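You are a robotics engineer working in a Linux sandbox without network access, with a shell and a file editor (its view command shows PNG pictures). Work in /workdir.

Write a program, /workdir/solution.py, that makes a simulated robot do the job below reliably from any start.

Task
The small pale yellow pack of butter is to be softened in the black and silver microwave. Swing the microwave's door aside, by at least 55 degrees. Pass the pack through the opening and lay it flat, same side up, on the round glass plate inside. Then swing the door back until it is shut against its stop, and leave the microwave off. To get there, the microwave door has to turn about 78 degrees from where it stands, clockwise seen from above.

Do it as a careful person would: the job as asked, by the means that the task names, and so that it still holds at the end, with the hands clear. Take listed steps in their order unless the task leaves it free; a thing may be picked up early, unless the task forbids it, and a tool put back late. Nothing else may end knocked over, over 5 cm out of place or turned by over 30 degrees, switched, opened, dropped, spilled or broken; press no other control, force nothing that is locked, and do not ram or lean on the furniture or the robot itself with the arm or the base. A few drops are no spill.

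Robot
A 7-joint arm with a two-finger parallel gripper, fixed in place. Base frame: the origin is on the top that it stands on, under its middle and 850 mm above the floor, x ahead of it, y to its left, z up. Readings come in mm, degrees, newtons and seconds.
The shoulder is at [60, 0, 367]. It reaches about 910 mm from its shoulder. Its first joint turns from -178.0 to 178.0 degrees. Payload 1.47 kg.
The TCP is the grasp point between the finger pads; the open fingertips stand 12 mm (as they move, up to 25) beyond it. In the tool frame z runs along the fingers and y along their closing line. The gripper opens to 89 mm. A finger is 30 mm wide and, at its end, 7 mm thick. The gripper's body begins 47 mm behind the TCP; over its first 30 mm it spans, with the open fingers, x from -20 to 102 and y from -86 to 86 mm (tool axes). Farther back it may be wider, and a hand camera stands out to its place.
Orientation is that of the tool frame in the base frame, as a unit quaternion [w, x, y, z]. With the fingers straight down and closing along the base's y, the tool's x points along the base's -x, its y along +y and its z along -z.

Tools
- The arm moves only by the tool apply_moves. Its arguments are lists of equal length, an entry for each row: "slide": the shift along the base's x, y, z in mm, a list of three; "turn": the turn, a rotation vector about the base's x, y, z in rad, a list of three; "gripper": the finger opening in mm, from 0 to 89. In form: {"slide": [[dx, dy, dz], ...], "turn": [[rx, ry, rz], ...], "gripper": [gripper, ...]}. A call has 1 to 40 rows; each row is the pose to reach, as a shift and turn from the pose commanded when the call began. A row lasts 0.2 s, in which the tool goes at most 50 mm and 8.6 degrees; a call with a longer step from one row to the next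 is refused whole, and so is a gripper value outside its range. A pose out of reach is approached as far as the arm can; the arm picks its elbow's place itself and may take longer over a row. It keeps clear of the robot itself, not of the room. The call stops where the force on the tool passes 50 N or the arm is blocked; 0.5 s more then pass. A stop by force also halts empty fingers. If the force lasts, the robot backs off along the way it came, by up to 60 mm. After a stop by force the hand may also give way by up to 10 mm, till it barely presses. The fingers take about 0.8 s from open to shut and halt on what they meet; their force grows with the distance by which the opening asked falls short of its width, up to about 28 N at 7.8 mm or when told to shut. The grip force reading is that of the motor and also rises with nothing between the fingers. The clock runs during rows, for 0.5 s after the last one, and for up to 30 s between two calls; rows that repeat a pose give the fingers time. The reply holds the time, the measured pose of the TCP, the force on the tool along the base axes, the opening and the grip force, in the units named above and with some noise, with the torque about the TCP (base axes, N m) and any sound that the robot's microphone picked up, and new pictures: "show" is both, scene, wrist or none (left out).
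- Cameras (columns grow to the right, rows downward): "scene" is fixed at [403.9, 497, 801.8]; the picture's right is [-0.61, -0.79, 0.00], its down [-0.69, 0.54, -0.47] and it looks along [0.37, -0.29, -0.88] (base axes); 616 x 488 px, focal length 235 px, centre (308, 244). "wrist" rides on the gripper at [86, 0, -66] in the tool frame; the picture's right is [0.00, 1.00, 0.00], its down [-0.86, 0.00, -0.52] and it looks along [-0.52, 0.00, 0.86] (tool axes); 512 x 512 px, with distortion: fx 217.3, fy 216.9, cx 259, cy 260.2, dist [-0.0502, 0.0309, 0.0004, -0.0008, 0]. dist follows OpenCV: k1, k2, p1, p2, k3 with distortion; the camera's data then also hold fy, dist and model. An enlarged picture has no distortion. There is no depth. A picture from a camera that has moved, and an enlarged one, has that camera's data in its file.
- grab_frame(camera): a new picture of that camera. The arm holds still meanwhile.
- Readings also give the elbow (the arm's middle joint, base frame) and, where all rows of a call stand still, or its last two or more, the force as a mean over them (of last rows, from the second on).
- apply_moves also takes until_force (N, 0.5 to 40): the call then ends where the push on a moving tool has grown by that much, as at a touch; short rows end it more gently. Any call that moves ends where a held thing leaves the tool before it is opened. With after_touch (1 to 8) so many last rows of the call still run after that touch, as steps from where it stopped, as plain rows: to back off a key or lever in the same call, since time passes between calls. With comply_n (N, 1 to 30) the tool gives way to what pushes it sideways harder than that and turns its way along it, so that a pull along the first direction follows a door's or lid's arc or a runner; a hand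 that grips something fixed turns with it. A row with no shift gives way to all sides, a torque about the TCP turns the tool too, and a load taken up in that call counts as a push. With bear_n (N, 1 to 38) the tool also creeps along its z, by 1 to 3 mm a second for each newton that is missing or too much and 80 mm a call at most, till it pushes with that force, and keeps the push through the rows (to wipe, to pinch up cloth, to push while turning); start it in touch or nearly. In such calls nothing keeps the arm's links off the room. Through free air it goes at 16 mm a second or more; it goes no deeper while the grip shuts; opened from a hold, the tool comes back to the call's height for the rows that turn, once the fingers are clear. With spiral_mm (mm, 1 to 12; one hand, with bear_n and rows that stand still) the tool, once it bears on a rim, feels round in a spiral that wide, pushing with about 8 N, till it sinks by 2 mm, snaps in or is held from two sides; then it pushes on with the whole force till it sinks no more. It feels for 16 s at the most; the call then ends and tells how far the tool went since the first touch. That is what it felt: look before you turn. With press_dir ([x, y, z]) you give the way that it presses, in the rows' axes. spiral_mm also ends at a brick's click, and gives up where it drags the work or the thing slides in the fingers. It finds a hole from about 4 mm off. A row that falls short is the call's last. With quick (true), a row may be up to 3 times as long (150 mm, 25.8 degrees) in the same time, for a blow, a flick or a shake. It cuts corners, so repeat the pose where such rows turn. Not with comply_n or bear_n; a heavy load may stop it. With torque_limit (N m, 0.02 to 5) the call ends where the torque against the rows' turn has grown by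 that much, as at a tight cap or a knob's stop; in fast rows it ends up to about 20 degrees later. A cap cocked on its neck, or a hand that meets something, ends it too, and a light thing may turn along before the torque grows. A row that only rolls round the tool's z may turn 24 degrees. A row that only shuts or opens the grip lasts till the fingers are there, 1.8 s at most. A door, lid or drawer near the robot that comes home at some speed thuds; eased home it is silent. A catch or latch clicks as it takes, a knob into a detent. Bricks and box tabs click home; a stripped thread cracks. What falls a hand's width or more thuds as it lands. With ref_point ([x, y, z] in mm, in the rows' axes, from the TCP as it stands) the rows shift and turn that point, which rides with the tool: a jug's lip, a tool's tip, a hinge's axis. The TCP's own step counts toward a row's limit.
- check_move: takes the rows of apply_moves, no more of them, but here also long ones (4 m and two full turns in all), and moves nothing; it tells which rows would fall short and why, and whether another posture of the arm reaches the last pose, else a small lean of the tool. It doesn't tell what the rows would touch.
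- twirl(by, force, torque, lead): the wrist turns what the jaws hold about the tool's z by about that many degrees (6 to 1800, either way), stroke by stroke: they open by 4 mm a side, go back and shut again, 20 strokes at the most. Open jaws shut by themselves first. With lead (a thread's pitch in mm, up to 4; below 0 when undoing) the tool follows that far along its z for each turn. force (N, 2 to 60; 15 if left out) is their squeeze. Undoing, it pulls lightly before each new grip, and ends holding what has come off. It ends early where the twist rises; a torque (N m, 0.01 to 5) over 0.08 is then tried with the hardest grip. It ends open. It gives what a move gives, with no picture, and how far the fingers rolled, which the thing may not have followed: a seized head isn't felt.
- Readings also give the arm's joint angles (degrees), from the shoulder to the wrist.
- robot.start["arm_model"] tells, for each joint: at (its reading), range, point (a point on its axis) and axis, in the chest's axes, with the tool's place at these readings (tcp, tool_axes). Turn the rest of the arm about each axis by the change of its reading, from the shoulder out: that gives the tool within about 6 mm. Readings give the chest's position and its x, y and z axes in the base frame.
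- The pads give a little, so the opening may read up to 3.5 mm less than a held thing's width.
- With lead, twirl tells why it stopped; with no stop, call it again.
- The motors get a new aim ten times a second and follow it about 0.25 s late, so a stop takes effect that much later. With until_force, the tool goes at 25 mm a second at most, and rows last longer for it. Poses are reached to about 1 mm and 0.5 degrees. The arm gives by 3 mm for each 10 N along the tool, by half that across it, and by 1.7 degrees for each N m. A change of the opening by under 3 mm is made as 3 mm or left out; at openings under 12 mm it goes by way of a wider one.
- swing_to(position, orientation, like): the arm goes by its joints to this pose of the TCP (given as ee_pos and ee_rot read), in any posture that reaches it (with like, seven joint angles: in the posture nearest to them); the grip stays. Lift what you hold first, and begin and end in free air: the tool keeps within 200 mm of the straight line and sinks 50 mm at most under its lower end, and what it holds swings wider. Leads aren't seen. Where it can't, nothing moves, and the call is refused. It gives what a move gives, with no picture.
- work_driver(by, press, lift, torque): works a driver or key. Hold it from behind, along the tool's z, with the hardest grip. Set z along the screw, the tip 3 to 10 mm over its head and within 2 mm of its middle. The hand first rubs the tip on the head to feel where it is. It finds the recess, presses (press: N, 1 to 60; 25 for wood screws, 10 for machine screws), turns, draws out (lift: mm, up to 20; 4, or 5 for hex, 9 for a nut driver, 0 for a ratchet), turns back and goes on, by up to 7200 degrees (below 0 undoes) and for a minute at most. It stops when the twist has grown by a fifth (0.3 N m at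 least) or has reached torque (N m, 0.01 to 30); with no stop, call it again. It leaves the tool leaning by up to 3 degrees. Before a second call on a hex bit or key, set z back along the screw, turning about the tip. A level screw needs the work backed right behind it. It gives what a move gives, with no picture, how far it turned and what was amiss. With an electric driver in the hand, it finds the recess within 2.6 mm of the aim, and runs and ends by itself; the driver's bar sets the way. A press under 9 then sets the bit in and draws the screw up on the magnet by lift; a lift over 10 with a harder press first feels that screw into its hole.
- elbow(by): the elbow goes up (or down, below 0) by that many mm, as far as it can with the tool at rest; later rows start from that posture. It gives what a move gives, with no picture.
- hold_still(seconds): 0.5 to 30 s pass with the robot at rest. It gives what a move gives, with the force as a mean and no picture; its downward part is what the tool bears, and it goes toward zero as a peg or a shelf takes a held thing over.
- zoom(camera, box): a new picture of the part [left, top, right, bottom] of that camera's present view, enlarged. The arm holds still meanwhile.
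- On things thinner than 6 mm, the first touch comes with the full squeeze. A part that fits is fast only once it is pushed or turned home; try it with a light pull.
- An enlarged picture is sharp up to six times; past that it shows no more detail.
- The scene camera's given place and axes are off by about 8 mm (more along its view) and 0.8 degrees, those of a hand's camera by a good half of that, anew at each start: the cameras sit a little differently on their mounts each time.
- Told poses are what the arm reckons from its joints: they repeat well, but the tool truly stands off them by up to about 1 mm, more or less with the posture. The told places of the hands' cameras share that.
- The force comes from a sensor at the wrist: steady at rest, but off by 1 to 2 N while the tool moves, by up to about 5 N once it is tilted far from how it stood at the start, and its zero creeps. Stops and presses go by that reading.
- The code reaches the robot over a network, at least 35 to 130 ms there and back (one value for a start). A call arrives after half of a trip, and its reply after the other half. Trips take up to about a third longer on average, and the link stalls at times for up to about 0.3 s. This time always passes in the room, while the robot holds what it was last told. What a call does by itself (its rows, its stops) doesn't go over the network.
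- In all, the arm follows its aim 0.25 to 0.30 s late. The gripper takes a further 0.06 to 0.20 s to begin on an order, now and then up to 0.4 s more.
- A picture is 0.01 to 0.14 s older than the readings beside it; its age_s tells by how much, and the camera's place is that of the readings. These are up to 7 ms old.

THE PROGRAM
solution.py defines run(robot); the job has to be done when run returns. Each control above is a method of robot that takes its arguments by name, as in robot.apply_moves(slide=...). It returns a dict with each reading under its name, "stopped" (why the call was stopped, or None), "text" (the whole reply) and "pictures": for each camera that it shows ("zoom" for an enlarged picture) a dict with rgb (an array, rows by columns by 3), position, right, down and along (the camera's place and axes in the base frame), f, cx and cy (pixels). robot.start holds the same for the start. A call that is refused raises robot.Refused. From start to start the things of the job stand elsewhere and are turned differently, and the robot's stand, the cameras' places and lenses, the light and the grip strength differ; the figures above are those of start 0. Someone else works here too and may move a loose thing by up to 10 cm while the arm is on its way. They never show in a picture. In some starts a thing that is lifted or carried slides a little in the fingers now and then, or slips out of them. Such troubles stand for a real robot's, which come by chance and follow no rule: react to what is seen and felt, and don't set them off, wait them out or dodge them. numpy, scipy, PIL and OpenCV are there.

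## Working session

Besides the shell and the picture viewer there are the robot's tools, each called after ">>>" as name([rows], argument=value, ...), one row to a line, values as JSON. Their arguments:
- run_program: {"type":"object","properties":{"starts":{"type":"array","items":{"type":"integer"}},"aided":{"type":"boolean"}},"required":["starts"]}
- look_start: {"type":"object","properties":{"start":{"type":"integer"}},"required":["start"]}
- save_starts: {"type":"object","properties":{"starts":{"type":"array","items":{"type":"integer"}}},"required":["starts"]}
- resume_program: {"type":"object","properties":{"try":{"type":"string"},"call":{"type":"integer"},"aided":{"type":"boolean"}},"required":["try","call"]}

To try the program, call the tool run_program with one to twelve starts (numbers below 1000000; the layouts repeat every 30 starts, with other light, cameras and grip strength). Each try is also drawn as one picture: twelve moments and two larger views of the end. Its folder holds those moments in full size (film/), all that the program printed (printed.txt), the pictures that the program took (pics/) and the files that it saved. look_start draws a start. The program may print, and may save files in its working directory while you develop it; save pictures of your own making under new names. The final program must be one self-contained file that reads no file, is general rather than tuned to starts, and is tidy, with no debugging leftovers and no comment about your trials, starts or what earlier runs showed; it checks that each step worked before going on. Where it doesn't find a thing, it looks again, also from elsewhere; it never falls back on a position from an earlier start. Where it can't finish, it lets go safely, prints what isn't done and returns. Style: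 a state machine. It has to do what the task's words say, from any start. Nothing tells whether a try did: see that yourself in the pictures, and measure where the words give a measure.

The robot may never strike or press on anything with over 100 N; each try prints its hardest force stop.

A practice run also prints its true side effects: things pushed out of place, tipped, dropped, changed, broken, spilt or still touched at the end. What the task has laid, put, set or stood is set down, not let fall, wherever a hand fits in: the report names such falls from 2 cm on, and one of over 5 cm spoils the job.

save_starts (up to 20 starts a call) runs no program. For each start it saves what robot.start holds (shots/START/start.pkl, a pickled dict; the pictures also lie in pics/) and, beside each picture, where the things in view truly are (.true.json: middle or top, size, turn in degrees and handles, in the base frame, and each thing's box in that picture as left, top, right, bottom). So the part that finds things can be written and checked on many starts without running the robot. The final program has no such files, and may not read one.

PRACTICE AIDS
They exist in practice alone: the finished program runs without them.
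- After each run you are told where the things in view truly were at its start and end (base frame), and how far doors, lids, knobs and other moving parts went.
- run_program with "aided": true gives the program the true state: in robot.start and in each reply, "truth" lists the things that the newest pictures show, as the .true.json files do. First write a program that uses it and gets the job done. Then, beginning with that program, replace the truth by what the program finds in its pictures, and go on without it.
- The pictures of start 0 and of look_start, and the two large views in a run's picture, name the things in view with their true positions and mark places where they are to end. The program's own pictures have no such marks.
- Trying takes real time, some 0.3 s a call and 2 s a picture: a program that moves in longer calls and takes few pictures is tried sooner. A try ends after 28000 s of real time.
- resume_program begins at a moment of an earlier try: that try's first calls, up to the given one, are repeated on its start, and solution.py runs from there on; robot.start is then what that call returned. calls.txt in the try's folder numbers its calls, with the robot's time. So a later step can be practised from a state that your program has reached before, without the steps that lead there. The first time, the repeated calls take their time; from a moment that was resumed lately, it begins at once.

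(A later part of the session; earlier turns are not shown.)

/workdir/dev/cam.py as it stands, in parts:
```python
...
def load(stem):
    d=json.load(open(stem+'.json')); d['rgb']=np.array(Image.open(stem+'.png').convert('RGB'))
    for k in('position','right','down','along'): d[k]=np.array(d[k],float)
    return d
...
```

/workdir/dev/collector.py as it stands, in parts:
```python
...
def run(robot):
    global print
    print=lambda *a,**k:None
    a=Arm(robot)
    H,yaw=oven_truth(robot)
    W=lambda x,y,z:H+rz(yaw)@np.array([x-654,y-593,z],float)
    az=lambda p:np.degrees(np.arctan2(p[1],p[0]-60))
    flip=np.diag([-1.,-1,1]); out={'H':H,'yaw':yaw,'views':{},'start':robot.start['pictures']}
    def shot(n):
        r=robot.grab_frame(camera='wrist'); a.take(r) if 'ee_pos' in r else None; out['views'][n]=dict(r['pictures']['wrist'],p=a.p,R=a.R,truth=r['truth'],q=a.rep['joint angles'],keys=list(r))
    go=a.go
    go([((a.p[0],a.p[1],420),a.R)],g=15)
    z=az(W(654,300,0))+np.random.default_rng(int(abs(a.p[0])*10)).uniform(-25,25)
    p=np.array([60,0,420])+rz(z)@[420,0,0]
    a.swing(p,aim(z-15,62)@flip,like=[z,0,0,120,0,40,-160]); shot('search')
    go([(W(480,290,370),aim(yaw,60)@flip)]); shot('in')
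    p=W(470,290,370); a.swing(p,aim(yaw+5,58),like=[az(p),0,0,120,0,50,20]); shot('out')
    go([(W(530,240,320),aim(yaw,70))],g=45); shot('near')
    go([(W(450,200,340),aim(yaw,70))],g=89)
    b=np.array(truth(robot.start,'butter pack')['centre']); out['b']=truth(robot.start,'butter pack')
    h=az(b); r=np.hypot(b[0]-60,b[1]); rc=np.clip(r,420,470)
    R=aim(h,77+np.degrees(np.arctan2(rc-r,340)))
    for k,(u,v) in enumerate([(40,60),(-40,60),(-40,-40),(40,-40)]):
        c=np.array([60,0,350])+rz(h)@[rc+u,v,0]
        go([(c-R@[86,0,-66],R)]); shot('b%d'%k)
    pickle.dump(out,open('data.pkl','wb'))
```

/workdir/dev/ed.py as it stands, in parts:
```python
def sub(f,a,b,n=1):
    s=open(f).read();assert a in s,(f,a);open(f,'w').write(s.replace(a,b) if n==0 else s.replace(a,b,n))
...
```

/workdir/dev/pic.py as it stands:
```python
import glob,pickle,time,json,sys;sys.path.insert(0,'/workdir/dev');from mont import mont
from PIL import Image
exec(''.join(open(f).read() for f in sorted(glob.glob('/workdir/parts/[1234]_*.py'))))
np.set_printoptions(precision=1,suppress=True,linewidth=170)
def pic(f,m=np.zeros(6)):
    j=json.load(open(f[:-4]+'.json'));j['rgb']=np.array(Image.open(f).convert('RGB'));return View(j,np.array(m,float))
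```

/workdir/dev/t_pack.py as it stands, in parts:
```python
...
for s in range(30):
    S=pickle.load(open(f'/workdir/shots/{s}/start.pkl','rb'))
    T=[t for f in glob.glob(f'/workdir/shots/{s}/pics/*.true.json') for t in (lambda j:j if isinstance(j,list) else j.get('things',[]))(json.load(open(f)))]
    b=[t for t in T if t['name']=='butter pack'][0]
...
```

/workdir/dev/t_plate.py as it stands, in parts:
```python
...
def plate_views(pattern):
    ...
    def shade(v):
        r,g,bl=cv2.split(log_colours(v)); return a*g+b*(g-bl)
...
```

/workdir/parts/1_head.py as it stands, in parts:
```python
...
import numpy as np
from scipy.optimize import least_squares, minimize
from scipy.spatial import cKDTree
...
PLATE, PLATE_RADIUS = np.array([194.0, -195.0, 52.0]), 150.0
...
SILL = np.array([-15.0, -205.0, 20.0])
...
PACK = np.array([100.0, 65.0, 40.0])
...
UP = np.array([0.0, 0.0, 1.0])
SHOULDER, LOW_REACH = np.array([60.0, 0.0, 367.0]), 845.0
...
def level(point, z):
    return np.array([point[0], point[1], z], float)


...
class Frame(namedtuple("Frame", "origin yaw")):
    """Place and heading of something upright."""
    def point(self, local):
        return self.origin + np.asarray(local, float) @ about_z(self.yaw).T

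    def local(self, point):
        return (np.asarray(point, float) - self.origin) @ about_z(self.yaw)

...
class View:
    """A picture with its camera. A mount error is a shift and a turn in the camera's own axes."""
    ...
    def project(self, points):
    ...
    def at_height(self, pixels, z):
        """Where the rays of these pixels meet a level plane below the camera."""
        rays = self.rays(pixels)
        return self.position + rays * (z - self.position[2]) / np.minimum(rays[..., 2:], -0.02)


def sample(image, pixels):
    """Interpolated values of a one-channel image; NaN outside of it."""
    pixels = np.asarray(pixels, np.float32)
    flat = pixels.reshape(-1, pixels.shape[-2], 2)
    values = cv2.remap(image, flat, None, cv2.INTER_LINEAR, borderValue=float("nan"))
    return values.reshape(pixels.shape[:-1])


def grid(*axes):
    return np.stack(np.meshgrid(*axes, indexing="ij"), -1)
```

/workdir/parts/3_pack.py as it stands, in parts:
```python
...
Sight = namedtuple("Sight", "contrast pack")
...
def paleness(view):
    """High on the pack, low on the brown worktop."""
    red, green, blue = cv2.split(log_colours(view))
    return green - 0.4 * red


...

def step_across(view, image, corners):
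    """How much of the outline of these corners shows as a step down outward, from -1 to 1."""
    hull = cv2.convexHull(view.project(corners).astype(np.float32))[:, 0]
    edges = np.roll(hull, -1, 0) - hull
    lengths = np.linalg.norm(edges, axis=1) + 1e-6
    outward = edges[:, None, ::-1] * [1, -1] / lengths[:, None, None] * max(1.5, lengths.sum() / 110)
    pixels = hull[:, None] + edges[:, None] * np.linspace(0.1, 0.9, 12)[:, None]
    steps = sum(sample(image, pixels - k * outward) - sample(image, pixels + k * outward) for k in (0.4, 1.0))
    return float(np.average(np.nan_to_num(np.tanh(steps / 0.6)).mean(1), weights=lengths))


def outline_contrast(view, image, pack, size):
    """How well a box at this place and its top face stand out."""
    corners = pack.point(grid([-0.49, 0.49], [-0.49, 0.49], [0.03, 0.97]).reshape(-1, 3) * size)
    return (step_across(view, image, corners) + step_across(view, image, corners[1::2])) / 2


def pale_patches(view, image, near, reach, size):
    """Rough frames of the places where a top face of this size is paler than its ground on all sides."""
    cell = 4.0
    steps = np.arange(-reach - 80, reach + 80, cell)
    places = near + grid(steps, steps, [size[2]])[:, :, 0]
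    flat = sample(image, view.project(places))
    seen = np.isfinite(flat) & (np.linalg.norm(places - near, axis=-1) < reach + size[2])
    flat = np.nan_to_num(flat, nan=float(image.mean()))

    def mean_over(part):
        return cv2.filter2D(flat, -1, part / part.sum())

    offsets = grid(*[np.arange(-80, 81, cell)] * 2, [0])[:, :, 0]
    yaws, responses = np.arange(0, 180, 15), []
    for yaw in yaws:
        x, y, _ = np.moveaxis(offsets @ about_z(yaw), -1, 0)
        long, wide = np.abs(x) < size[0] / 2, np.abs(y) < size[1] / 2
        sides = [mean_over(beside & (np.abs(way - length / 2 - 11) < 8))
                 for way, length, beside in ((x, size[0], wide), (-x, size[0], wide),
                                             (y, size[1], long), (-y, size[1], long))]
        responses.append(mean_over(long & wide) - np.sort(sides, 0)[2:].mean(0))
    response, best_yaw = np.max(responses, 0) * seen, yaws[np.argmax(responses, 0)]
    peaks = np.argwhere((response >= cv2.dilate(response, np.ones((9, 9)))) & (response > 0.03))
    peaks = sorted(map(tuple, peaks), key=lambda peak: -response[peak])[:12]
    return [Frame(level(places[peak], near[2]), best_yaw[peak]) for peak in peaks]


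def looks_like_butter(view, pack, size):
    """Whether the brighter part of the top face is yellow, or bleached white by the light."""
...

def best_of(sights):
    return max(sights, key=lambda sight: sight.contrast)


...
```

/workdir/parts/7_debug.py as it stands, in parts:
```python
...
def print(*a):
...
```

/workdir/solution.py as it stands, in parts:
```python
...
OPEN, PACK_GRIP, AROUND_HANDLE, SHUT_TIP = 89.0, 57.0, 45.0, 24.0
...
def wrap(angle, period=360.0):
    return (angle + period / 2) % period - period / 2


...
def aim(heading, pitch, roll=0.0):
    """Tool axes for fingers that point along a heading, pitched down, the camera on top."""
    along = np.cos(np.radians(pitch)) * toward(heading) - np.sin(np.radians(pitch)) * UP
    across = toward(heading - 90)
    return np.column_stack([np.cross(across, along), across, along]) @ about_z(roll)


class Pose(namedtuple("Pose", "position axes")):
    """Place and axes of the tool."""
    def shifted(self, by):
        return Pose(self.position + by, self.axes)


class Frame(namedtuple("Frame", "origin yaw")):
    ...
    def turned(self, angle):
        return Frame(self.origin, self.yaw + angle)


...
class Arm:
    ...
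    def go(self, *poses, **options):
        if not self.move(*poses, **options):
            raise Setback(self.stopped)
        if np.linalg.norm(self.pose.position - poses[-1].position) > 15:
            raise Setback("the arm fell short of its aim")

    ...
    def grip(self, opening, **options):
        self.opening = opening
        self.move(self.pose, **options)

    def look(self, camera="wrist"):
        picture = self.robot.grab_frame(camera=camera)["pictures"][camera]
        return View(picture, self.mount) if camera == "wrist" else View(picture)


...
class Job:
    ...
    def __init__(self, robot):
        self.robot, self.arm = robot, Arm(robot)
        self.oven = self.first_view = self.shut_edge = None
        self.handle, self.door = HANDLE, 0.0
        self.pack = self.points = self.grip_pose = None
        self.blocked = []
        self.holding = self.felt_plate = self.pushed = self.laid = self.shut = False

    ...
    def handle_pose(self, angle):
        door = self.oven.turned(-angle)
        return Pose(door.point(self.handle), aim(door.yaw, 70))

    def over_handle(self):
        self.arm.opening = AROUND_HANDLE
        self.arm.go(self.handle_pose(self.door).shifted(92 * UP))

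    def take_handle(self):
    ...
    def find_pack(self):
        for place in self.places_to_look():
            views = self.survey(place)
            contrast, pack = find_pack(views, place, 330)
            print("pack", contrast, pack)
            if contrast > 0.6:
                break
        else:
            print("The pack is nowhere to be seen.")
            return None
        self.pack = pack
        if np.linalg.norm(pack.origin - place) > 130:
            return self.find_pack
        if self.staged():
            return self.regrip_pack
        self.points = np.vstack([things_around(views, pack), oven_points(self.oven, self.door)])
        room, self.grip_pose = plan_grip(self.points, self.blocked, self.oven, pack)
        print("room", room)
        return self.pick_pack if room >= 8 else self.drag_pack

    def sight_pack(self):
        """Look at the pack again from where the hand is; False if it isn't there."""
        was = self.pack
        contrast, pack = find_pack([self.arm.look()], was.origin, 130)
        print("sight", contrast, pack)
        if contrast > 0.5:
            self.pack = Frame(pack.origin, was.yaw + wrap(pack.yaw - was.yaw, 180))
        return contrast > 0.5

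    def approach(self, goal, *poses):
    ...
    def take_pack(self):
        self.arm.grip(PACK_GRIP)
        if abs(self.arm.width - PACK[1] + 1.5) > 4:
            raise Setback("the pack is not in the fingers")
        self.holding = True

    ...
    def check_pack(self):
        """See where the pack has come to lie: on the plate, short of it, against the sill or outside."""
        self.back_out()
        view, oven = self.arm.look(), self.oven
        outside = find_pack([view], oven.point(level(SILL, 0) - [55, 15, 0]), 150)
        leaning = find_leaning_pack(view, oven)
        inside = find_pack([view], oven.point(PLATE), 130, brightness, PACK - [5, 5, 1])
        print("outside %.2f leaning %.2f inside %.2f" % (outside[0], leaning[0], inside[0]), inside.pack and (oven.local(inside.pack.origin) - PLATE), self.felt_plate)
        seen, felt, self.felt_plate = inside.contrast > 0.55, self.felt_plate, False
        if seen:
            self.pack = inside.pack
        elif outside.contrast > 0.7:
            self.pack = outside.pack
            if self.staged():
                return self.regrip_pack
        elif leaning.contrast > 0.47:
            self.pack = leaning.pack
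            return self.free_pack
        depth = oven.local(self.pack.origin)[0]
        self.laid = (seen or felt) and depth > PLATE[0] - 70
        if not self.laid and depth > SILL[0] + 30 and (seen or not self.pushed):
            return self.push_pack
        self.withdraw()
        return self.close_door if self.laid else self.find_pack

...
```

```bash
cd /workdir && cp parts/3_pack.py dev/old_3_pack.py && cat dev/ed.py dev/t_plate.py && cat > /tmp/e.py <<'EOF'
exec(open('/workdir/dev/ed.py').read())
s=open(P).read()
a=s.index('def step_across');b=s.index('def pale_patches')
s=s[:a]+'''def step_across(view, image, corners):
    """How much of the outline of each set of corners shows as a step down outward, from -1 to 1."""
    pixels = view.project(corners)
    spans = pixels[:, None] - pixels[:, :, None]
    normals = spans[..., ::-1] * [1, -1]
    on_outline = ((normals @ spans.swapaxes(-1, -2)).max(-1) < 1e-6) & spans.any(-1)
    box, start, _ = np.nonzero(on_outline)
    lengths = np.linalg.norm(spans[on_outline], axis=1)
    girth = np.bincount(box, lengths, len(corners)) + 1e-6
    outward = (normals[on_outline] * (np.maximum(1.5, girth[box] / 110) / lengths)[:, None])[:, None]
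    along = pixels[box, start][:, None] + spans[on_outline][:, None] * np.linspace(0.1, 0.9, 12)[:, None]
    steps = sum(sample(image, along - k * outward) - sample(image, along + k * outward) for k in (0.4, 1.0))
    return np.bincount(box, lengths * np.nan_to_num(np.tanh(steps / 0.6)).mean(1), len(corners)) / girth


def outline_contrast(view, image, places, size):
    """How well boxes at these places (x, y, z, yaw) and their top faces stand out."""
    box = grid([-0.49, 0.49], [-0.49, 0.49], [0.03, 0.97]).reshape(-1, 3) * size
    turns = Rotation.from_rotvec(places[:, 3:] * UP, degrees=True).as_matrix()
    corners = places[:, None, :3] + box @ turns.swapaxes(1, 2)
    return (step_across(view, image, corners) + step_across(view, image, corners[:, 1::2])) / 2


'''+s[b:]
a=s.index('def best_of')
s=s[:a]+'''def fit_box(views, images, trials, size):
    """The best box near the most promising of these places (x, y, z, yaw)."""
    def contrast(places):
        return np.mean([outline_contrast(view, image, places, size) for view, image in zip(views, images)], 0)

    steps = np.arange(-2, 3)
    nearby = grid(steps, steps, [0], steps).reshape(-1, 4)
    best = Sight(0.0, None)
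    for place in trials[np.argsort(-contrast(trials))[:3]]:
        for step in (2.0, 1.0, 0.4):
            scores = contrast(place + step * nearby)
            place = place + step * nearby[scores.argmax()]
        if scores.max() > best.contrast:
            best = Sight(scores.max(), Frame(place[:3], place[3]))
    return best


def find_pack(views, near, reach, shade=paleness, size=PACK):
    """The best box on the level of `near` and within reach of it, by all these views together."""
    images = [shade(view) for view in views]
    steps = np.arange(-24, 25, 6)
    around = grid(steps, steps, [0], np.arange(0, 180, 10)).reshape(-1, 4)
    tried, sights = [], [Sight(0.0, None)]
    for view, image in zip(views, images):
        for patch in pale_patches(view, image, near, reach, size):
            known = any(np.linalg.norm(patch.origin - place) < 15 for place in tried)
            if not known and looks_like_butter(view, patch, size):
                tried.append(patch.origin)
                sights.append(fit_box(views, images, np.r_[patch.origin, 0] + around, size))
    return max(sights, key=lambda sight: sight.contrast)


def find_leaning_pack(view, oven):
    """The best box at the sill, at the mean height of a pack with one end on the sill."""
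    places = oven.point(SILL + grid([-12, 0, 12, 24], np.arange(-80, 81, 8), [0]).reshape(-1, 3))
    trials = np.array([np.r_[place, oven.yaw + turn] for place in places for turn in range(-10, 41, 10)])
    return fit_box([view], [paleness(view)], trials, PACK)
'''
open(P,'w').write(s)
sub(H,'import least_squares, minimize','import least_squares')
EOF
python3 /tmp/e.py; ls runs; cat runs/021_start106/calls.txt | sed -n 20,40p; cat runs/021_start106/pics/089_wrist.json; nproc
```

```text
def sub(f,a,b,n=1):
    s=open(f).read();assert a in s,(f,a);open(f,'w').write(s.replace(a,b) if n==0 else s.replace(a,b,n))
def cut(f,a,b,new):
    s=open(f).read();i=s.index(a);j=s.index(b,i) if b else len(s);open(f,'w').write(s[:i]+new+s[j:])
H,O,P,R,A,J=['/workdir/parts/'+n+'.py' for n in('1_head','2_oven','3_pack','4_room','5_arm','6_job')]
exec(open('/workdir/dev/pic.py').read())
import re
def plate_views(pattern):
    for d in sorted(glob.glob(pattern)):
        try: log=open(d+'/log.txt').read()
        except: continue
        m=re.search(r'oven \((\S+) (\S+) (\S+)\) \[(.*)\]',log)
        if not m: continue
        oven=Frame(np.array([float(m[1]),float(m[2]),0]),float(m[3]));mount=np.array(m[4].split(),float)
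        for f in sorted(glob.glob(d+'/pics/*_wrist.png')):
            j=json.load(open(f[:-4]+'.json'))
            p=oven.local(j['position'])
            if abs(p[2]-238)<12 and abs(p[0]+92)<25 and -0.93<j['along'][2]<-0.85:
                yield f,oven,pic(f,mount)
def mk(a,b):
    def shade(v):
        r,g,bl=cv2.split(log_colours(v)); return a*g+b*(g-bl)
    return shade
if __name__=='__main__':
  for f,oven,v in plate_views('runs/01[1-9]*'):
    out=[]
    for a,b in ((5,0),(0,5),(5,5),(8,8),(4,10)):
        c,p=find_pack([v],oven.point(PLATE),150,mk(a,b))
        out.append('%.2f(%4.0f %4.0f)'%(c,*((oven.local(p.origin)-PLATE)[:2] if p else (0,0))))
    print(f[5:-10],*out)
003_start0
004_start0
005_start0
006_start21
007_start21
007_start23
007_start4
007_start6
008_start21
009_start21
010_start33
010_start37
010_start38
010_start40
010_start41
010_start44
010_start46
010_start51
010_start54
010_start55
010_start57
010_start58
011_start60
011_start81
012_start60
012_start63
012_start64
012_start81
013_start64
014_start64
015_start60
015_start64
015_start90
015_start91
015_start92
015_start93
015_start95
015_start96
016_start90
016_start92
016_start93
016_start95
017_start64
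017_start91
017_start92
017_start93
018_start64
018_start91
018_start92
018_start93
019_start64
019_start91
019_start92
019_start93
020_start64
020_start91
020_start92
021_start100
021_start101
021_start102
021_start103
021_start104
021_start105
021_start106
021_start97
021_start98
021_start99
20 39.1 s apply_moves
21 42.9 s apply_moves
22 44.0 s swing_to
23 44.1 s grab_frame
24 46.1 s apply_moves
25 47.4 s swing_to
26 47.5 s grab_frame
27 49.0 s swing_to
28 49.2 s grab_frame
29 50.4 s swing_to
30 50.5 s grab_frame
31 52.0 s swing_to
32 52.1 s grab_frame
33 59.5 s swing_to
34 61.0 s apply_moves
35 64.6 s apply_moves
36 64.7 s grab_frame
37 67.0 s apply_moves
38 69.8 s apply_moves
39 70.9 s swing_to
40 72.0 s apply_moves
{"position": [552.1, 183.9, 148.7], "right": [1.0, 0.0029, -0.0007], "down": [0.0028, -0.8562, 0.5167], "along": [0.0009, -0.5167, -0.8562], "f": 217.3, "cx": 259.0, "cy": 260.2, "fy": 216.9, "dist": [-0.0502, 0.0309, 0.0004, -0.0008, 0], "model": "radial", "age_s": 0.019}2
```

```bash
cd /workdir && cat > dev/t_reg.py <<'EOF'
exec(open('/workdir/dev/t_plate.py').read().split("def mk")[0])
from scipy.optimize import minimize
old=dict(globals());exec(open('/workdir/dev/old_3_pack.py').read(),old)
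def S(s,o=None):
    if s.pack is None: return '  none          '
    p=s.pack.origin if o is None else o.local(s.pack.origin)
    return '%.2f(%4.0f %4.0f %3.0f)'%(s.contrast,p[0],p[1],(s.pack.yaw-(o.yaw if o else 0))%180)
def differ(a,b,lo=0.4):
    if max(a.contrast,b.contrast)<lo: return False
    return abs(a.contrast-b.contrast)>0.04 or np.linalg.norm(a.pack.origin-b.pack.origin)>4
what,pat=sys.argv[1:3]
n=0;T=0;lows=[]
if what=='plate':
  for f,oven,v in plate_views(pat):
    r=[]
    for ns in (old,globals()):
        t=time.time()
        r.append([ns['find_pack']([v],oven.point(level(SILL,0)-[55,15,0]),150),ns['find_leaning_pack'](v,oven),ns['find_pack']([v],oven.point(PLATE),130,brightness,PACK-[5,5,1])])
        t=time.time()-t
    print(f[5:-10].replace('/pics',''),' | '.join('%.2f>%s'%(a.contrast,S(b,oven) if b.contrast>.4 else '%.2f'%b.contrast) for a,b in zip(*r)))
if what=='shots':
  for s in range(30):
    St=pickle.load(open(f'/workdir/shots/{s}/start.pkl','rb'))
    Tt=[t for f in glob.glob(f'/workdir/shots/{s}/pics/*.true.json') for t in (lambda j:j if isinstance(j,list) else j.get('things',[]))(json.load(open(f)))]
    b=[t for t in Tt if t['name']=='butter pack'][0];v=View(St['pictures']['scene'])
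    t=time.time();c=find_pack([v],level(SHOULDER,0),750);t=time.time()-t;o=old['find_pack']([v],level(SHOULDER,0),750)
    e=lambda c:np.linalg.norm(c.pack.origin[:2]-b['centre'][:2]) if c.pack else -1
    print('%d: %.2f/%.0f>%.2f/%.0f'%(s,o.contrast,e(o),c.contrast,e(c)),end=' | ')
  print(t)
if what in('close','survey'):
  for d in sorted(glob.glob(pat)):
    try: log=open(d+'/log.txt').read()
    except: continue
    m=re.search(r'oven \((\S+) (\S+) (\S+)\) \[(.*)\]',log)
    if not m: continue
    mount=np.array(m[4].split(),float);W=[]
    for f in sorted(glob.glob(d+'/pics/*_wrist.png')):
        v=pic(f,mount);z=v.picture['position'][2]
        if what=='close' and 140<z<215:
            V=[v];near=level(v.at_height([256,290],30),0);reach=130
        elif what=='survey' and abs(z-350)<4:
            W.append(v)
            if len(W)<4: continue
            V,W=W,[];near=level(np.mean([w.position for w in V],0),0);reach=330
        else: continue
        t=time.time();b=find_pack(V,near,reach);T+=time.time()-t;a=old['find_pack'](V,near,reach);n+=1;lows.append(round(float(b.contrast),2))
        if differ(a,b) or b.contrast<.65: print(f[5:-10],S(a),'>',S(b))
  print(n,T/n,sorted(lows)[:25])
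EOF
(python3 dev/t_reg.py shots x; python3 dev/t_reg.py close 'runs/0[12]*' ) > /tmp/a.txt 2>&1 & python3 dev/t_reg.py plate 'runs/0[12]*' > /tmp/b.txt 2>&1; wait; cat /tmp/a.txt /tmp/b.txt
```

```text
0: 0.96/19>0.96/19 | 1: 0.65/4>0.65/3 | 2: 0.86/18>0.86/18 | 3: 0.96/2>0.95/2 | 4: 0.90/14>0.90/14 | 5: 0.91/15>0.91/15 | 6: 0.80/27>0.80/28 | 7: 0.95/26>0.95/26 | 8: 0.93/6>0.93/6 | 9: 0.83/14>0.83/14 | 10: 0.87/2>0.87/2 | 11: 0.81/9>0.81/9 | 12: 0.78/6>0.78/6 | 13: 0.79/2>0.79/2 | 14: 0.68/577>0.68/577 | 15: 0.82/21>0.82/21 | 16: 0.82/15>0.82/15 | 17: 0.88/8>0.88/8 | 18: 0.81/14>0.81/14 | 19: 0.82/35>0.82/35 | 20: 0.80/13>0.80/13 | 21: 0.84/19>0.84/19 | 22: 0.72/32>0.72/32 | 23: 0.57/8>0.57/8 | 24: 0.85/19>0.85/18 | 25: 0.66/16>0.66/15 | 26: 0.92/30>0.92/30 | 27: 0.69/21>0.69/20 | 28: 0.81/26>0.81/27 | 29: 0.85/10>0.85/10 | 0.742103099822998
011_start60/pics/061 0.45( 543  252  78) > 0.63( 546  262  80)
012_start63/pics/062 0.65( 389 -349  49) > 0.85( 384 -354  49)
015_start90/pics/077 0.58( 540  322  30) > 0.79( 549  327  32)
015_start91/pics/042 0.60( 436   69  61) > 0.60( 436   69  61)
015_start92/pics/043 0.47( 443   -8 107) > 0.78( 453   12  15)
016_start90/pics/077 0.63( 541  425  34) > 0.70( 541  423  30)
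016_start90/pics/134 0.64( 624  377 120) > 0.64( 624  377 120)
016_start90/pics/178 0.59( 645  385 111) > 0.59( 645  385 111)
016_start90/pics/251 0.60( 644  381 110) > 0.60( 644  381 110)
016_start92/pics/044 0.46( 443   -8 106) > 0.77( 453   12  15)
016_start92/pics/058 0.58( 637  386 124) > 0.64( 561  333 124)
016_start93/pics/063 0.71( 383 -356  48) > 0.87( 379 -360  48)
016_start95/pics/058 0.64( 629  392 125) > 0.64( 629  392 125)
018_start64/pics/047 0.58(  64 -283  33) > 0.74(  59 -287  33)
018_start64/pics/062 0.58( 385 -637  28) > 0.58( 385 -637  28)
018_start91/pics/042 0.60( 436   69  62) > 0.60( 436   69  62)
018_start91/pics/057 0.58( 632  387 124) > 0.62( 560  337 124)
018_start92/pics/043 0.46( 443   -8 108) > 0.79( 453   12  15)
018_start92/pics/058 0.57( 636  386 124) > 0.60( 561  332 125)
019_start91/pics/042 0.63( 436   69  61) > 0.63( 436   69  61)
019_start92/pics/043 0.48( 444   -8 107) > 0.78( 453   12  15)
019_start93/pics/062 0.69( 380 -362  49) > 0.87( 375 -367  47)
020_start91/pics/043 0.61( 436   69  61) > 0.61( 436   69  62)
020_start92/pics/044 0.47( 444   -7 106) > 0.78( 454   12  13)
021_start102/pics/084 0.51( 443   54  70) > 0.77( 450   32 157)
021_start102/pics/122 0.53( 443   54  70) > 0.77( 450   32 157)
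021_start102/pics/140 0.52( 443   54  70) > 0.77( 450   32 157)
021_start102/pics/176 0.52( 444   54  70) > 0.76( 450   32 157)
021_start102/pics/194 0.52( 443   54  70) > 0.77( 449   32 157)
021_start102/pics/212 0.52( 443   54  70) > 0.77( 450   32 156)
021_start102/pics/229 0.51( 443   54  71) > 0.77( 450   32 157)
021_start102/pics/246 0.53( 444   54  70) > 0.78( 450   32 157)
021_start104/pics/066 0.57( 501   32 177) > 0.80( 512   31 177)
021_start106/pics/045 0.31( 523   19 148) > 0.78( 528   29 173)
021_start106/pics/089 0.44( 534   80   5) > 0.64( 552   97  91)
021_start106/pics/108 0.44( 534   81   2) > 0.67( 552   97  91)
021_start106/pics/127 0.44( 534   81   3) > 0.67( 552   97  91)
129 0.23722007108289142 [0.58, 0.59, 0.6, 0.6, 0.6, 0.6, 0.61, 0.62, 0.63, 0.63, 0.64, 0.64, 0.64, 0.64, 0.65, 0.65, 0.65, 0.67, 0.67, 0.7, 0.72, 0.74, 0.74, 0.74, 0.75]
011_start81/081 0.24>0.25 | 0.37>0.20 | 0.71>0.71( 146 -214  22)
012_start63/081 0.23>0.26 | 0.22>0.22 | 0.74>0.74( 184 -203  22)
012_start81/084 0.27>0.27 | 0.19>0.21 | 0.85>0.85( 145 -216  23)
015_start60/059 0.99>0.99( -79 -245  34) | 0.11>0.11 | 0.27>0.36
015_start60/088 0.25>0.27 | 0.29>0.29 | 0.71>0.76( 182 -201  27)
015_start64/066 0.23>0.24 | 0.21>0.21 | 0.84>0.84( 150 -212  20)
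015_start90/059 0.80>0.80(-108 -266  31) | 0.16>0.16 | 0.40>0.41(  37 -298  92)
015_start90/095 0.25>0.25 | 0.20>0.20 | 0.73>0.85( 182 -206  26)
015_start91/062 0.21>0.23 | 0.23>0.23 | 0.71>0.71( 191 -198  25)
015_start92/063 0.21>0.23 | 0.21>0.21 | 0.73>0.73( 160 -198  26)
015_start95/084 0.99>0.99( -80 -244  38) | 0.12>0.13 | 0.33>0.36
015_start95/111 0.99>0.99( -81 -244  37) | 0.15>0.15 | 0.39>0.37
015_start95/139 0.23>0.26 | 0.22>0.22 | 0.75>0.84( 186 -200  26)
015_start96/093 0.98>0.98( -84 -250  28) | 0.16>0.19 | 0.38>0.38
015_start96/122 0.22>0.22 | 0.19>0.19 | 0.72>0.82( 183 -200  25)
016_start90/059 0.99>0.99( -77 -244  32) | 0.13>0.13 | 0.22>0.39
016_start90/110 0.99>0.99( -89 -252  32) | 0.12>0.12 | 0.29>0.41(  81 -359 148)
016_start90/138 0.98>0.98( -40 -195  21) | 0.31>0.29 | 0.29>0.42(  37 -289  93)
016_start90/182 0.99>0.99( -68 -227  20) | 0.16>0.16 | 0.30>0.42(  38 -291  87)
016_start90/256 0.25>0.26 | 0.19>0.20 | 0.83>0.83( 181 -198  21)
016_start92/064 0.22>0.27 | 0.24>0.23 | 0.79>0.79( 177 -195  21)
016_start93/083 0.25>0.28 | 0.23>0.23 | 0.83>0.83( 179 -196  18)
016_start95/064 0.24>0.24 | 0.18>0.18 | 0.86>0.85( 183 -191  21)
018_start64/066 0.47>0.47(   2 -213   0) | 0.58>0.58(   9 -213   2) | 0.36>0.41(  26  -99  90)
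018_start91/061 0.61>0.61( -20 -200  19) | 0.73>0.73( -22 -199  21) | 0.28>0.39
018_start92/062 0.45>0.62( -23 -205  17) | 0.70>0.70( -25 -203  19) | 0.36>0.37
018_start93/080 0.64>0.64( -18 -207   2) | 0.79>0.79( -17 -206   4) | 0.39>0.46(  40 -290  89)
019_start64/066 0.64>0.64( -19 -207   1) | 0.66>0.66( -21 -209   3) | 0.35>0.37
019_start64/088 0.24>0.24 | 0.34>0.21 | 0.85>0.84( 150 -204  18)
019_start91/062 0.51>0.51( -11 -199  25) | 0.62>0.62(  -9 -199  22) | 0.37>0.40
019_start91/067 0.53>0.53( -54 -373  84) | 0.60>0.60(  -3 -197  14) | 0.29>0.41(   8 -198  13)
019_start91/072 0.45>0.46(  -8 -197   4) | 0.61>0.61(  -1 -196   8) | 0.37>0.45(   9 -199   6)
019_start91/077 0.45>0.45(  -4 -196   1) | 0.59>0.59(   3 -195   6) | 0.35>0.49(   7 -197   8)
019_start91/082 0.44>0.44(  -4 -195   0) | 0.59>0.59(   3 -194   5) | 0.50>0.48(  14 -195   7)
019_start91/086 0.30>0.43(  -4 -195   1) | 0.55>0.55(   3 -194   5) | 0.35>0.44(   7 -197   5)
019_start91/091 0.44>0.44(  -4 -195   0) | 0.57>0.57(   4 -194   5) | 0.35>0.47(  13 -195   6)
019_start91/096 0.43>0.44(  -3 -195   0) | 0.56>0.56(   4 -194   5) | 0.33>0.45(  14 -196   6)
019_start91/100 0.43>0.43(   0 -194 179) | 0.58>0.58(   7 -193   2) | 0.36>0.48(  12 -197   2)
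019_start91/105 0.43>0.43(   0 -194 180) | 0.55>0.55(   8 -193   3) | 0.37>0.50(  11 -197   2)
019_start91/110 0.42>0.43(   2 -189   9) | 0.57>0.57(  11 -192   4) | 0.38>0.53(  14 -194   5)
019_start91/114 0.41>0.41(  13 -194 177) | 0.53>0.53(  10 -191   4) | 0.38>0.47(  14 -194   5)
019_start92/062 0.21>0.25 | 0.24>0.24 | 0.87>0.87(  57 -200  19)
019_start92/067 0.00>0.00 | 0.16>0.16 | 0.83>0.83( 167 -169  24)
019_start93/080 0.61>0.61(  -9 -202 180) | 0.76>0.76(  -7 -203   1) | 0.38>0.47(  37 -290  89)
019_start93/101 0.25>0.29 | 0.23>0.23 | 0.80>0.80( 180 -194  18)
020_start64/126 0.24>0.32 | 0.31>0.32 | 0.36>0.37
020_start64/131 0.42>0.43(   6 -201   1) | 0.52>0.52(  13 -202   4) | 0.34>0.47(  12 -207   7)
020_start64/151 0.23>0.23 | 0.22>0.30 | 0.84>0.84( 159 -203  17)
020_start91/062 0.45>0.60( -23 -203  21) | 0.71>0.71( -25 -201  24) | 0.35>0.44(   2 -185  30)
020_start91/084 0.21>0.23 | 0.22>0.22 | 0.83>0.84( 182 -194  25)
020_start92/063 0.44>0.45(   1 -204 179) | 0.52>0.52(   8 -203   3) | 0.32>0.37
020_start92/085 0.21>0.27 | 0.24>0.24 | 0.77>0.77( 178 -195  21)
021_start100/068 0.27>0.27 | 0.18>0.17 | 0.83>0.83( 147 -210  22)
021_start101/065 0.22>0.24 | 0.23>0.22 | 0.73>0.76( 180 -197  20)
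021_start103/066 0.19>0.29 | 0.21>0.20 | 0.77>0.85( 179 -194  20)
021_start104/105 0.22>0.28 | 0.23>0.23 | 0.75>0.77( 177 -195  20)
021_start105/067 0.26>0.28 | 0.22>0.22 | 0.77>0.76( 183 -192  20)
021_start106/146 0.38>0.43( -32 -356  78) | 0.30>0.30 | 0.76>0.76( 179 -193  21)
021_start97/101 0.39>0.97( -87 -250  24) | 0.20>0.20 | 0.35>0.40
021_start97/124 0.98>0.98( -75 -235  21) | 0.24>0.19 | 0.36>0.39
021_start97/137 0.22>0.23 | 0.21>0.19 | 0.87>0.87( 152 -205  17)
021_start98/086 0.28>0.28 | 0.20>0.20 | 0.88>0.88( 140 -212  18)
021_start99/071 0.25>0.25 | 0.19>0.19 | 0.78>0.78( 139 -211  22)
```

```bash
cd /workdir && python3 dev/t_reg.py survey 'runs/02*' ; grep -A16 "== close_door" runs/021_start99/log.txt; grep -A4 "== close_door" runs/021_start100/log.txt runs/021_start98/log.txt; grep -B1 -A4 "^door 7" runs/021_start98/log.txt runs/021_start101/log.txt; cat dev/kin.py | head -40
```

```text
37 1.8487631372503333 [0.65, 0.72, 0.77, 0.78, 0.78, 0.79, 0.79, 0.81, 0.82, 0.82, 0.85, 0.85, 0.87, 0.88, 0.88, 0.88, 0.89, 0.9, 0.9, 0.92, 0.92, 0.93, 0.93, 0.94, 0.94]
== close_door
    109.5 [359.3 549.2 321.3] F [0.8 0.5 0.5] g 44.80 0.10 [ 74  63 -36  25  17 110 130]  
    114.1 [356.2 557.8 227.9] F [1.1 0.8 0.3] g 44.80 0.10 [ 80  61 -32  45  14  94 136]  
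    115.5 [356.  558.  228.1] F [0.5 0.7 0.4] g 12.00 27.40 [ 80  60 -32  45  14  94 136]  
    118.6 [399.8 420.5 227.8] F [0.8 0.  0.5] g 12.00 27.80 [ 90  30 -38 102  -2  60 109]  
door 53.9 pull 0.6 [ -38.9 -345.   228. ]
    121.7 [496.3 312.  228. ] F [-0.7 -2.4  1.9] g 12.00 27.90 [ 80  20 -41 118  -8  40  78]  
door 29.8 pull -2.4 [ -39.  -346.3  228. ]
    124.5 [616.8 255.  228. ] F [-0.1 -5.1  1.6] g 12.00 27.60 [ 54  27 -30 109   2  32  36]  
door 7.8 pull -5.1 [ -39.1 -347.7  228. ]
    128.6 [663.3 246.1 227.8] F [-8.1 -5.4  3.4] g 12.00 28.40 [ 44  31 -23 101   6  32  21] click 
door 0.0 pull -5.4 [ -39.1 -348.4  228. ]
    130.3 [663.3 246.  227.8] F [ 1.9 -0.2  0.1] g 44.80 0.00 [ 44  31 -23 101   6  32  21]  
    131.6 [665.1 248.4 320.5] F [1.4 0.2 0.3] g 44.80 0.00 [ 45  25 -24  94   3  44  21]  
== check_door
gap -0.50 1.00
    133.7 [477.7 300.8 380.2] F [0.8 0.4 0. ] g 44.80 0.10 [ 50  -1 -15 112   0  59   0]  
runs/021_start100/log.txt:== close_door
runs/021_start100/log.txt-    112.3 [360.5 548.3 322.1] F [ 0.3  0.  -0.1] g 44.80 0.00 [ 68  60  -7  24  -7 110 136]  
runs/021_start100/log.txt-    116.8 [357.7 556.7 227.5] F [ 0.2 -0.2  0.5] g 44.80 0.00 [ 71  57 -10  47  -4  92 142]  
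runs/021_start100/log.txt-    118.3 [357.2 556.9 227.3] F [-0.7  0.   0.2] g 12.00 27.70 [ 71  57 -10  47  -4  92 142]  
runs/021_start100/log.txt-    121.3 [401.5 418.9 227.4] F [-3. -1.  0.] g 12.00 27.90 [ 67  25 -11 101 -16  62 119]  
--
runs/021_start98/log.txt:== close_door
runs/021_start98/log.txt-    134.9 [647.3 143.2 320. ] F [-0.4  0.4  0.6] g 45.20 0.00 [ 21  45  -4  52 -10  98 141]  
runs/021_start98/log.txt-    139.2 [647.9 143.2 228.2] F [-0.3  0.2  0.7] g 45.20 0.10 [ 21  47  -4  64 -10  85 143]  
runs/021_start98/log.txt-    140.7 [647.9 143.4 228.1] F [-0.4  0.4  0.7] g 12.10 28.60 [ 21  47  -4  64 -10  85 143]  
runs/021_start98/log.txt-    143.9 [581.1  15.3 228.1] F [-0.7  1.3  0.5] g 12.10 27.80 [ 14  20  -6 108 -20  59 119]  
runs/021_start98/log.txt-    21.0 [ 615.6 -255.9  227.6] F [0.1 0.3 0.4] g 12.10 28.10 [-28  23   6 110 -23  32  48]  
runs/021_start98/log.txt:door 7.9 pull 0.3 [ -39.2 -346.8  228. ]
runs/021_start98/log.txt-    24.0 [ 571.5 -129.4  227.8] F [5.3 0.6 0.2] g 12.10 27.80 [-12  14   3 120 -29  42  88]  
runs/021_start98/log.txt-door 30.1 pull 5.3 [ -39.1 -345.6  228. ]
runs/021_start98/log.txt-    27.0 [580.5  13.1 227.5] F [ 3.7 -1.1  0.6] g 12.10 27.90 [  2  20   7 108 -24  61 122]  
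runs/021_start98/log.txt-door 53.7 pull 3.8 [ -39.1 -345.1  228. ]
runs/021_start98/log.txt-    30.3 [647.5 143.4 227.6] F [ 1.5 -1.5  0.5] g 12.10 28.20 [ 14  47   8  64 -17  86 146]  
runs/021_start98/log.txt:door 78.1 pull 2.1 [ -39.2 -345.7  228. ]
runs/021_start98/log.txt-    31.5 [647.6 143.6 228.8] F [0.  0.3 0.4] g 44.90 0.00 [ 14  46   8  64 -17  86 146]  
runs/021_start98/log.txt-    32.7 [646.8 143.3 319.5] F [-0.2  0.1  0.1] g 44.90 0.00 [ 16  46   6  51 -16 100 143]  
runs/021_start98/log.txt-    36.3 [ 551.  -126.8  380.1] F [ 0.1  0.4 -0.1] g 44.90 0.10 [-16  -2   1 113   0  59   0]  
runs/021_start98/log.txt-    37.4 [ 551.  -127.   380.3] F [ 0.   0.5 -0.3] g 44.90 0.00 [-16  -2   1 113   0  59   0]  
--
runs/021_start101/log.txt-    29.9 [306.5 559.8 228.5] F [-1.1 -0.5  4.6] g 12.10 27.00 [ 64  51  13  57 -19  91 154]  
runs/021_start101/log.txt:door 78.0 pull -1.2 [ -38.7 -349.1  228. ]
runs/021_start101/log.txt-    31.7 [306.5 559.6 228.5] F [0.  0.  0.1] g 44.90 0.10 [ 64  51  12  57 -19  91 154]  
runs/021_start101/log.txt-    32.9 [307.5 560.1 317.6] F [-0.2 -0.1  0.1] g 44.90 0.10 [ 66  53  11  39 -18 106 150]  
runs/021_start101/log.txt-    36.6 [430.9 300.6 380.6] F [ 0.  -0.3 -0.1] g 44.90 0.10 [ 32  -8   6 120   2  58  -2]  
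runs/021_start101/log.txt-    37.6 [430.5 301.5 379.6] F [-0.2  0.2  0. ] g 44.90 0.10 [ 32  -8   6 119   1  58  -1]  
import pickle,numpy as np
from scipy.spatial.transform import Rotation as Rot
from scipy.optimize import least_squares
S=pickle.load(open('/workdir/shots/0/start.pkl','rb')); M=S['arm_model']
CH=np.array([0,0,367.2])
AT=np.array(M['at']);RG=np.array(M['range']);PT=np.array(M['point'])+CH;AX=np.array(M['axis']);AX/=np.linalg.norm(AX,axis=1)[:,None]
TCP=np.array(M['tcp'])+CH;TA=Rot.from_matrix(np.array(M['tool_axes']).T).as_matrix()
def fk(q,pts=False):
    R=np.eye(3);t=np.zeros(3);P=[]
    for i in range(7):
        P.append(R@PT[i]+t)
        Ri=Rot.from_rotvec(AX[i]*np.radians(q[i]-AT[i])).as_matrix()
        t=R@(PT[i]-Ri@PT[i])+t;R=R@Ri
    if pts: return R@TCP+t,R@TA,np.array(P)
    return R@TCP+t,R@TA
def ik(p,R,q0,w=0.02):
    def f(q):
        a,b=fk(q)
        return np.r_[a-p,300*Rot.from_matrix(b@R.T).as_rotvec(),w*(q-q0)]
    r=least_squares(f,np.clip(q0,RG[:,0]+1,RG[:,1]-1),bounds=(RG[:,0],RG[:,1]))
    return r.x,np.linalg.norm(r.fun[:6])
def aim(head,pitch):
    h,p=np.radians([head,pitch])
    z=np.array([np.cos(h)*np.cos(p),np.sin(h)*np.cos(p),-np.sin(p)])
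    y=np.array([np.sin(h),-np.cos(h),0]); return np.c_[np.cross(y,z),y,z]
if __name__=='__main__':
    np.set_printoptions(precision=0,suppress=True,linewidth=150)
    print(fk(np.zeros(7),True))
    for p,h,pt in [((515,20,22),0,30),((550,280,22),25,30),((616,246,151),0,20),((616,246,151),0,45),((780,365,75),26,30),((820,365,75),25,30),((820,365,75),25,20),((820,365,75),25,36),((400,250,300),0,20),((330,520,280),-78,90),((330,520,280),12,90)]:
        q,e=ik(np.array(p,float),aim(h,pt),np.array([np.degrees(np.arctan2(p[1],p[0]-60)),20,0,80,0,0,0]))
        P=fk(q,True)[2]
        print(p,h,pt,'q',q,'err %.1f'%e,'elbow',P[3],'wrist',P[4])
```

```bash
cd /workdir && cat > /tmp/e.py <<'EOF'
exec(open('/workdir/dev/ed.py').read())
sub(J,'''        self.arm.opening = AROUND_HANDLE
        self.arm.go(self.handle_pose(self.door).shifted(92 * UP))
''','''        """Above the open door the hand stands steeper, which keeps it within the arm's reach."""
        door = self.oven.turned(-self.door)
        self.arm.opening = AROUND_HANDLE
        self.arm.go(Pose(door.point(self.handle) + 92 * UP, aim(door.yaw, 70 + self.door / 6)))
''')
sub(J,'''        self.pack = self.points = self.grip_pose = None
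''','''        self.pack = self.surveyed = self.points = self.grip_pose = None
''')
sub(J,'''        self.holding = self.felt_plate =''','''        self.confirmed = self.holding = self.felt_plate =''')
sub(J,'''        self.pack = pack
        if np.linalg.norm(pack.origin - place) > 130:''','''        self.confirmed = bool(self.surveyed) and np.linalg.norm(pack.origin - self.surveyed.origin) < 5
        self.pack = self.surveyed = pack
        if np.linalg.norm(pack.origin - place) > 130:''')
sub(J,'''        """Look at the pack again from where the hand is; False if it isn't there."""''','''        """Look at the pack again from close by; False if it isn't there. Two surveys outweigh a poor look."""''')
sub(J,'''        if contrast > 0.5:
            self.pack = Frame(pack.origin, was.yaw + wrap(pack.yaw - was.yaw, 180))
        return contrast > 0.5
''','''        seen = contrast > (0.7 if self.confirmed else 0.5)
        if seen:
            self.pack = Frame(pack.origin, was.yaw + wrap(pack.yaw - was.yaw, 180))
        return seen or self.confirmed
''')
sub(J,'''        self.arm.grip(PACK_GRIP)
        if abs''','''        self.confirmed, self.surveyed = False, None
        self.arm.grip(PACK_GRIP)
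        if abs''')
sub(J,'inside.contrast > 0.55, self.felt_plate','inside.contrast > max(0.55, leaning.contrast), self.felt_plate')
EOF
python3 /tmp/e.py; cat parts/*.py > solution.py; python3 -c "import solution"
```

```text
(no output)
```

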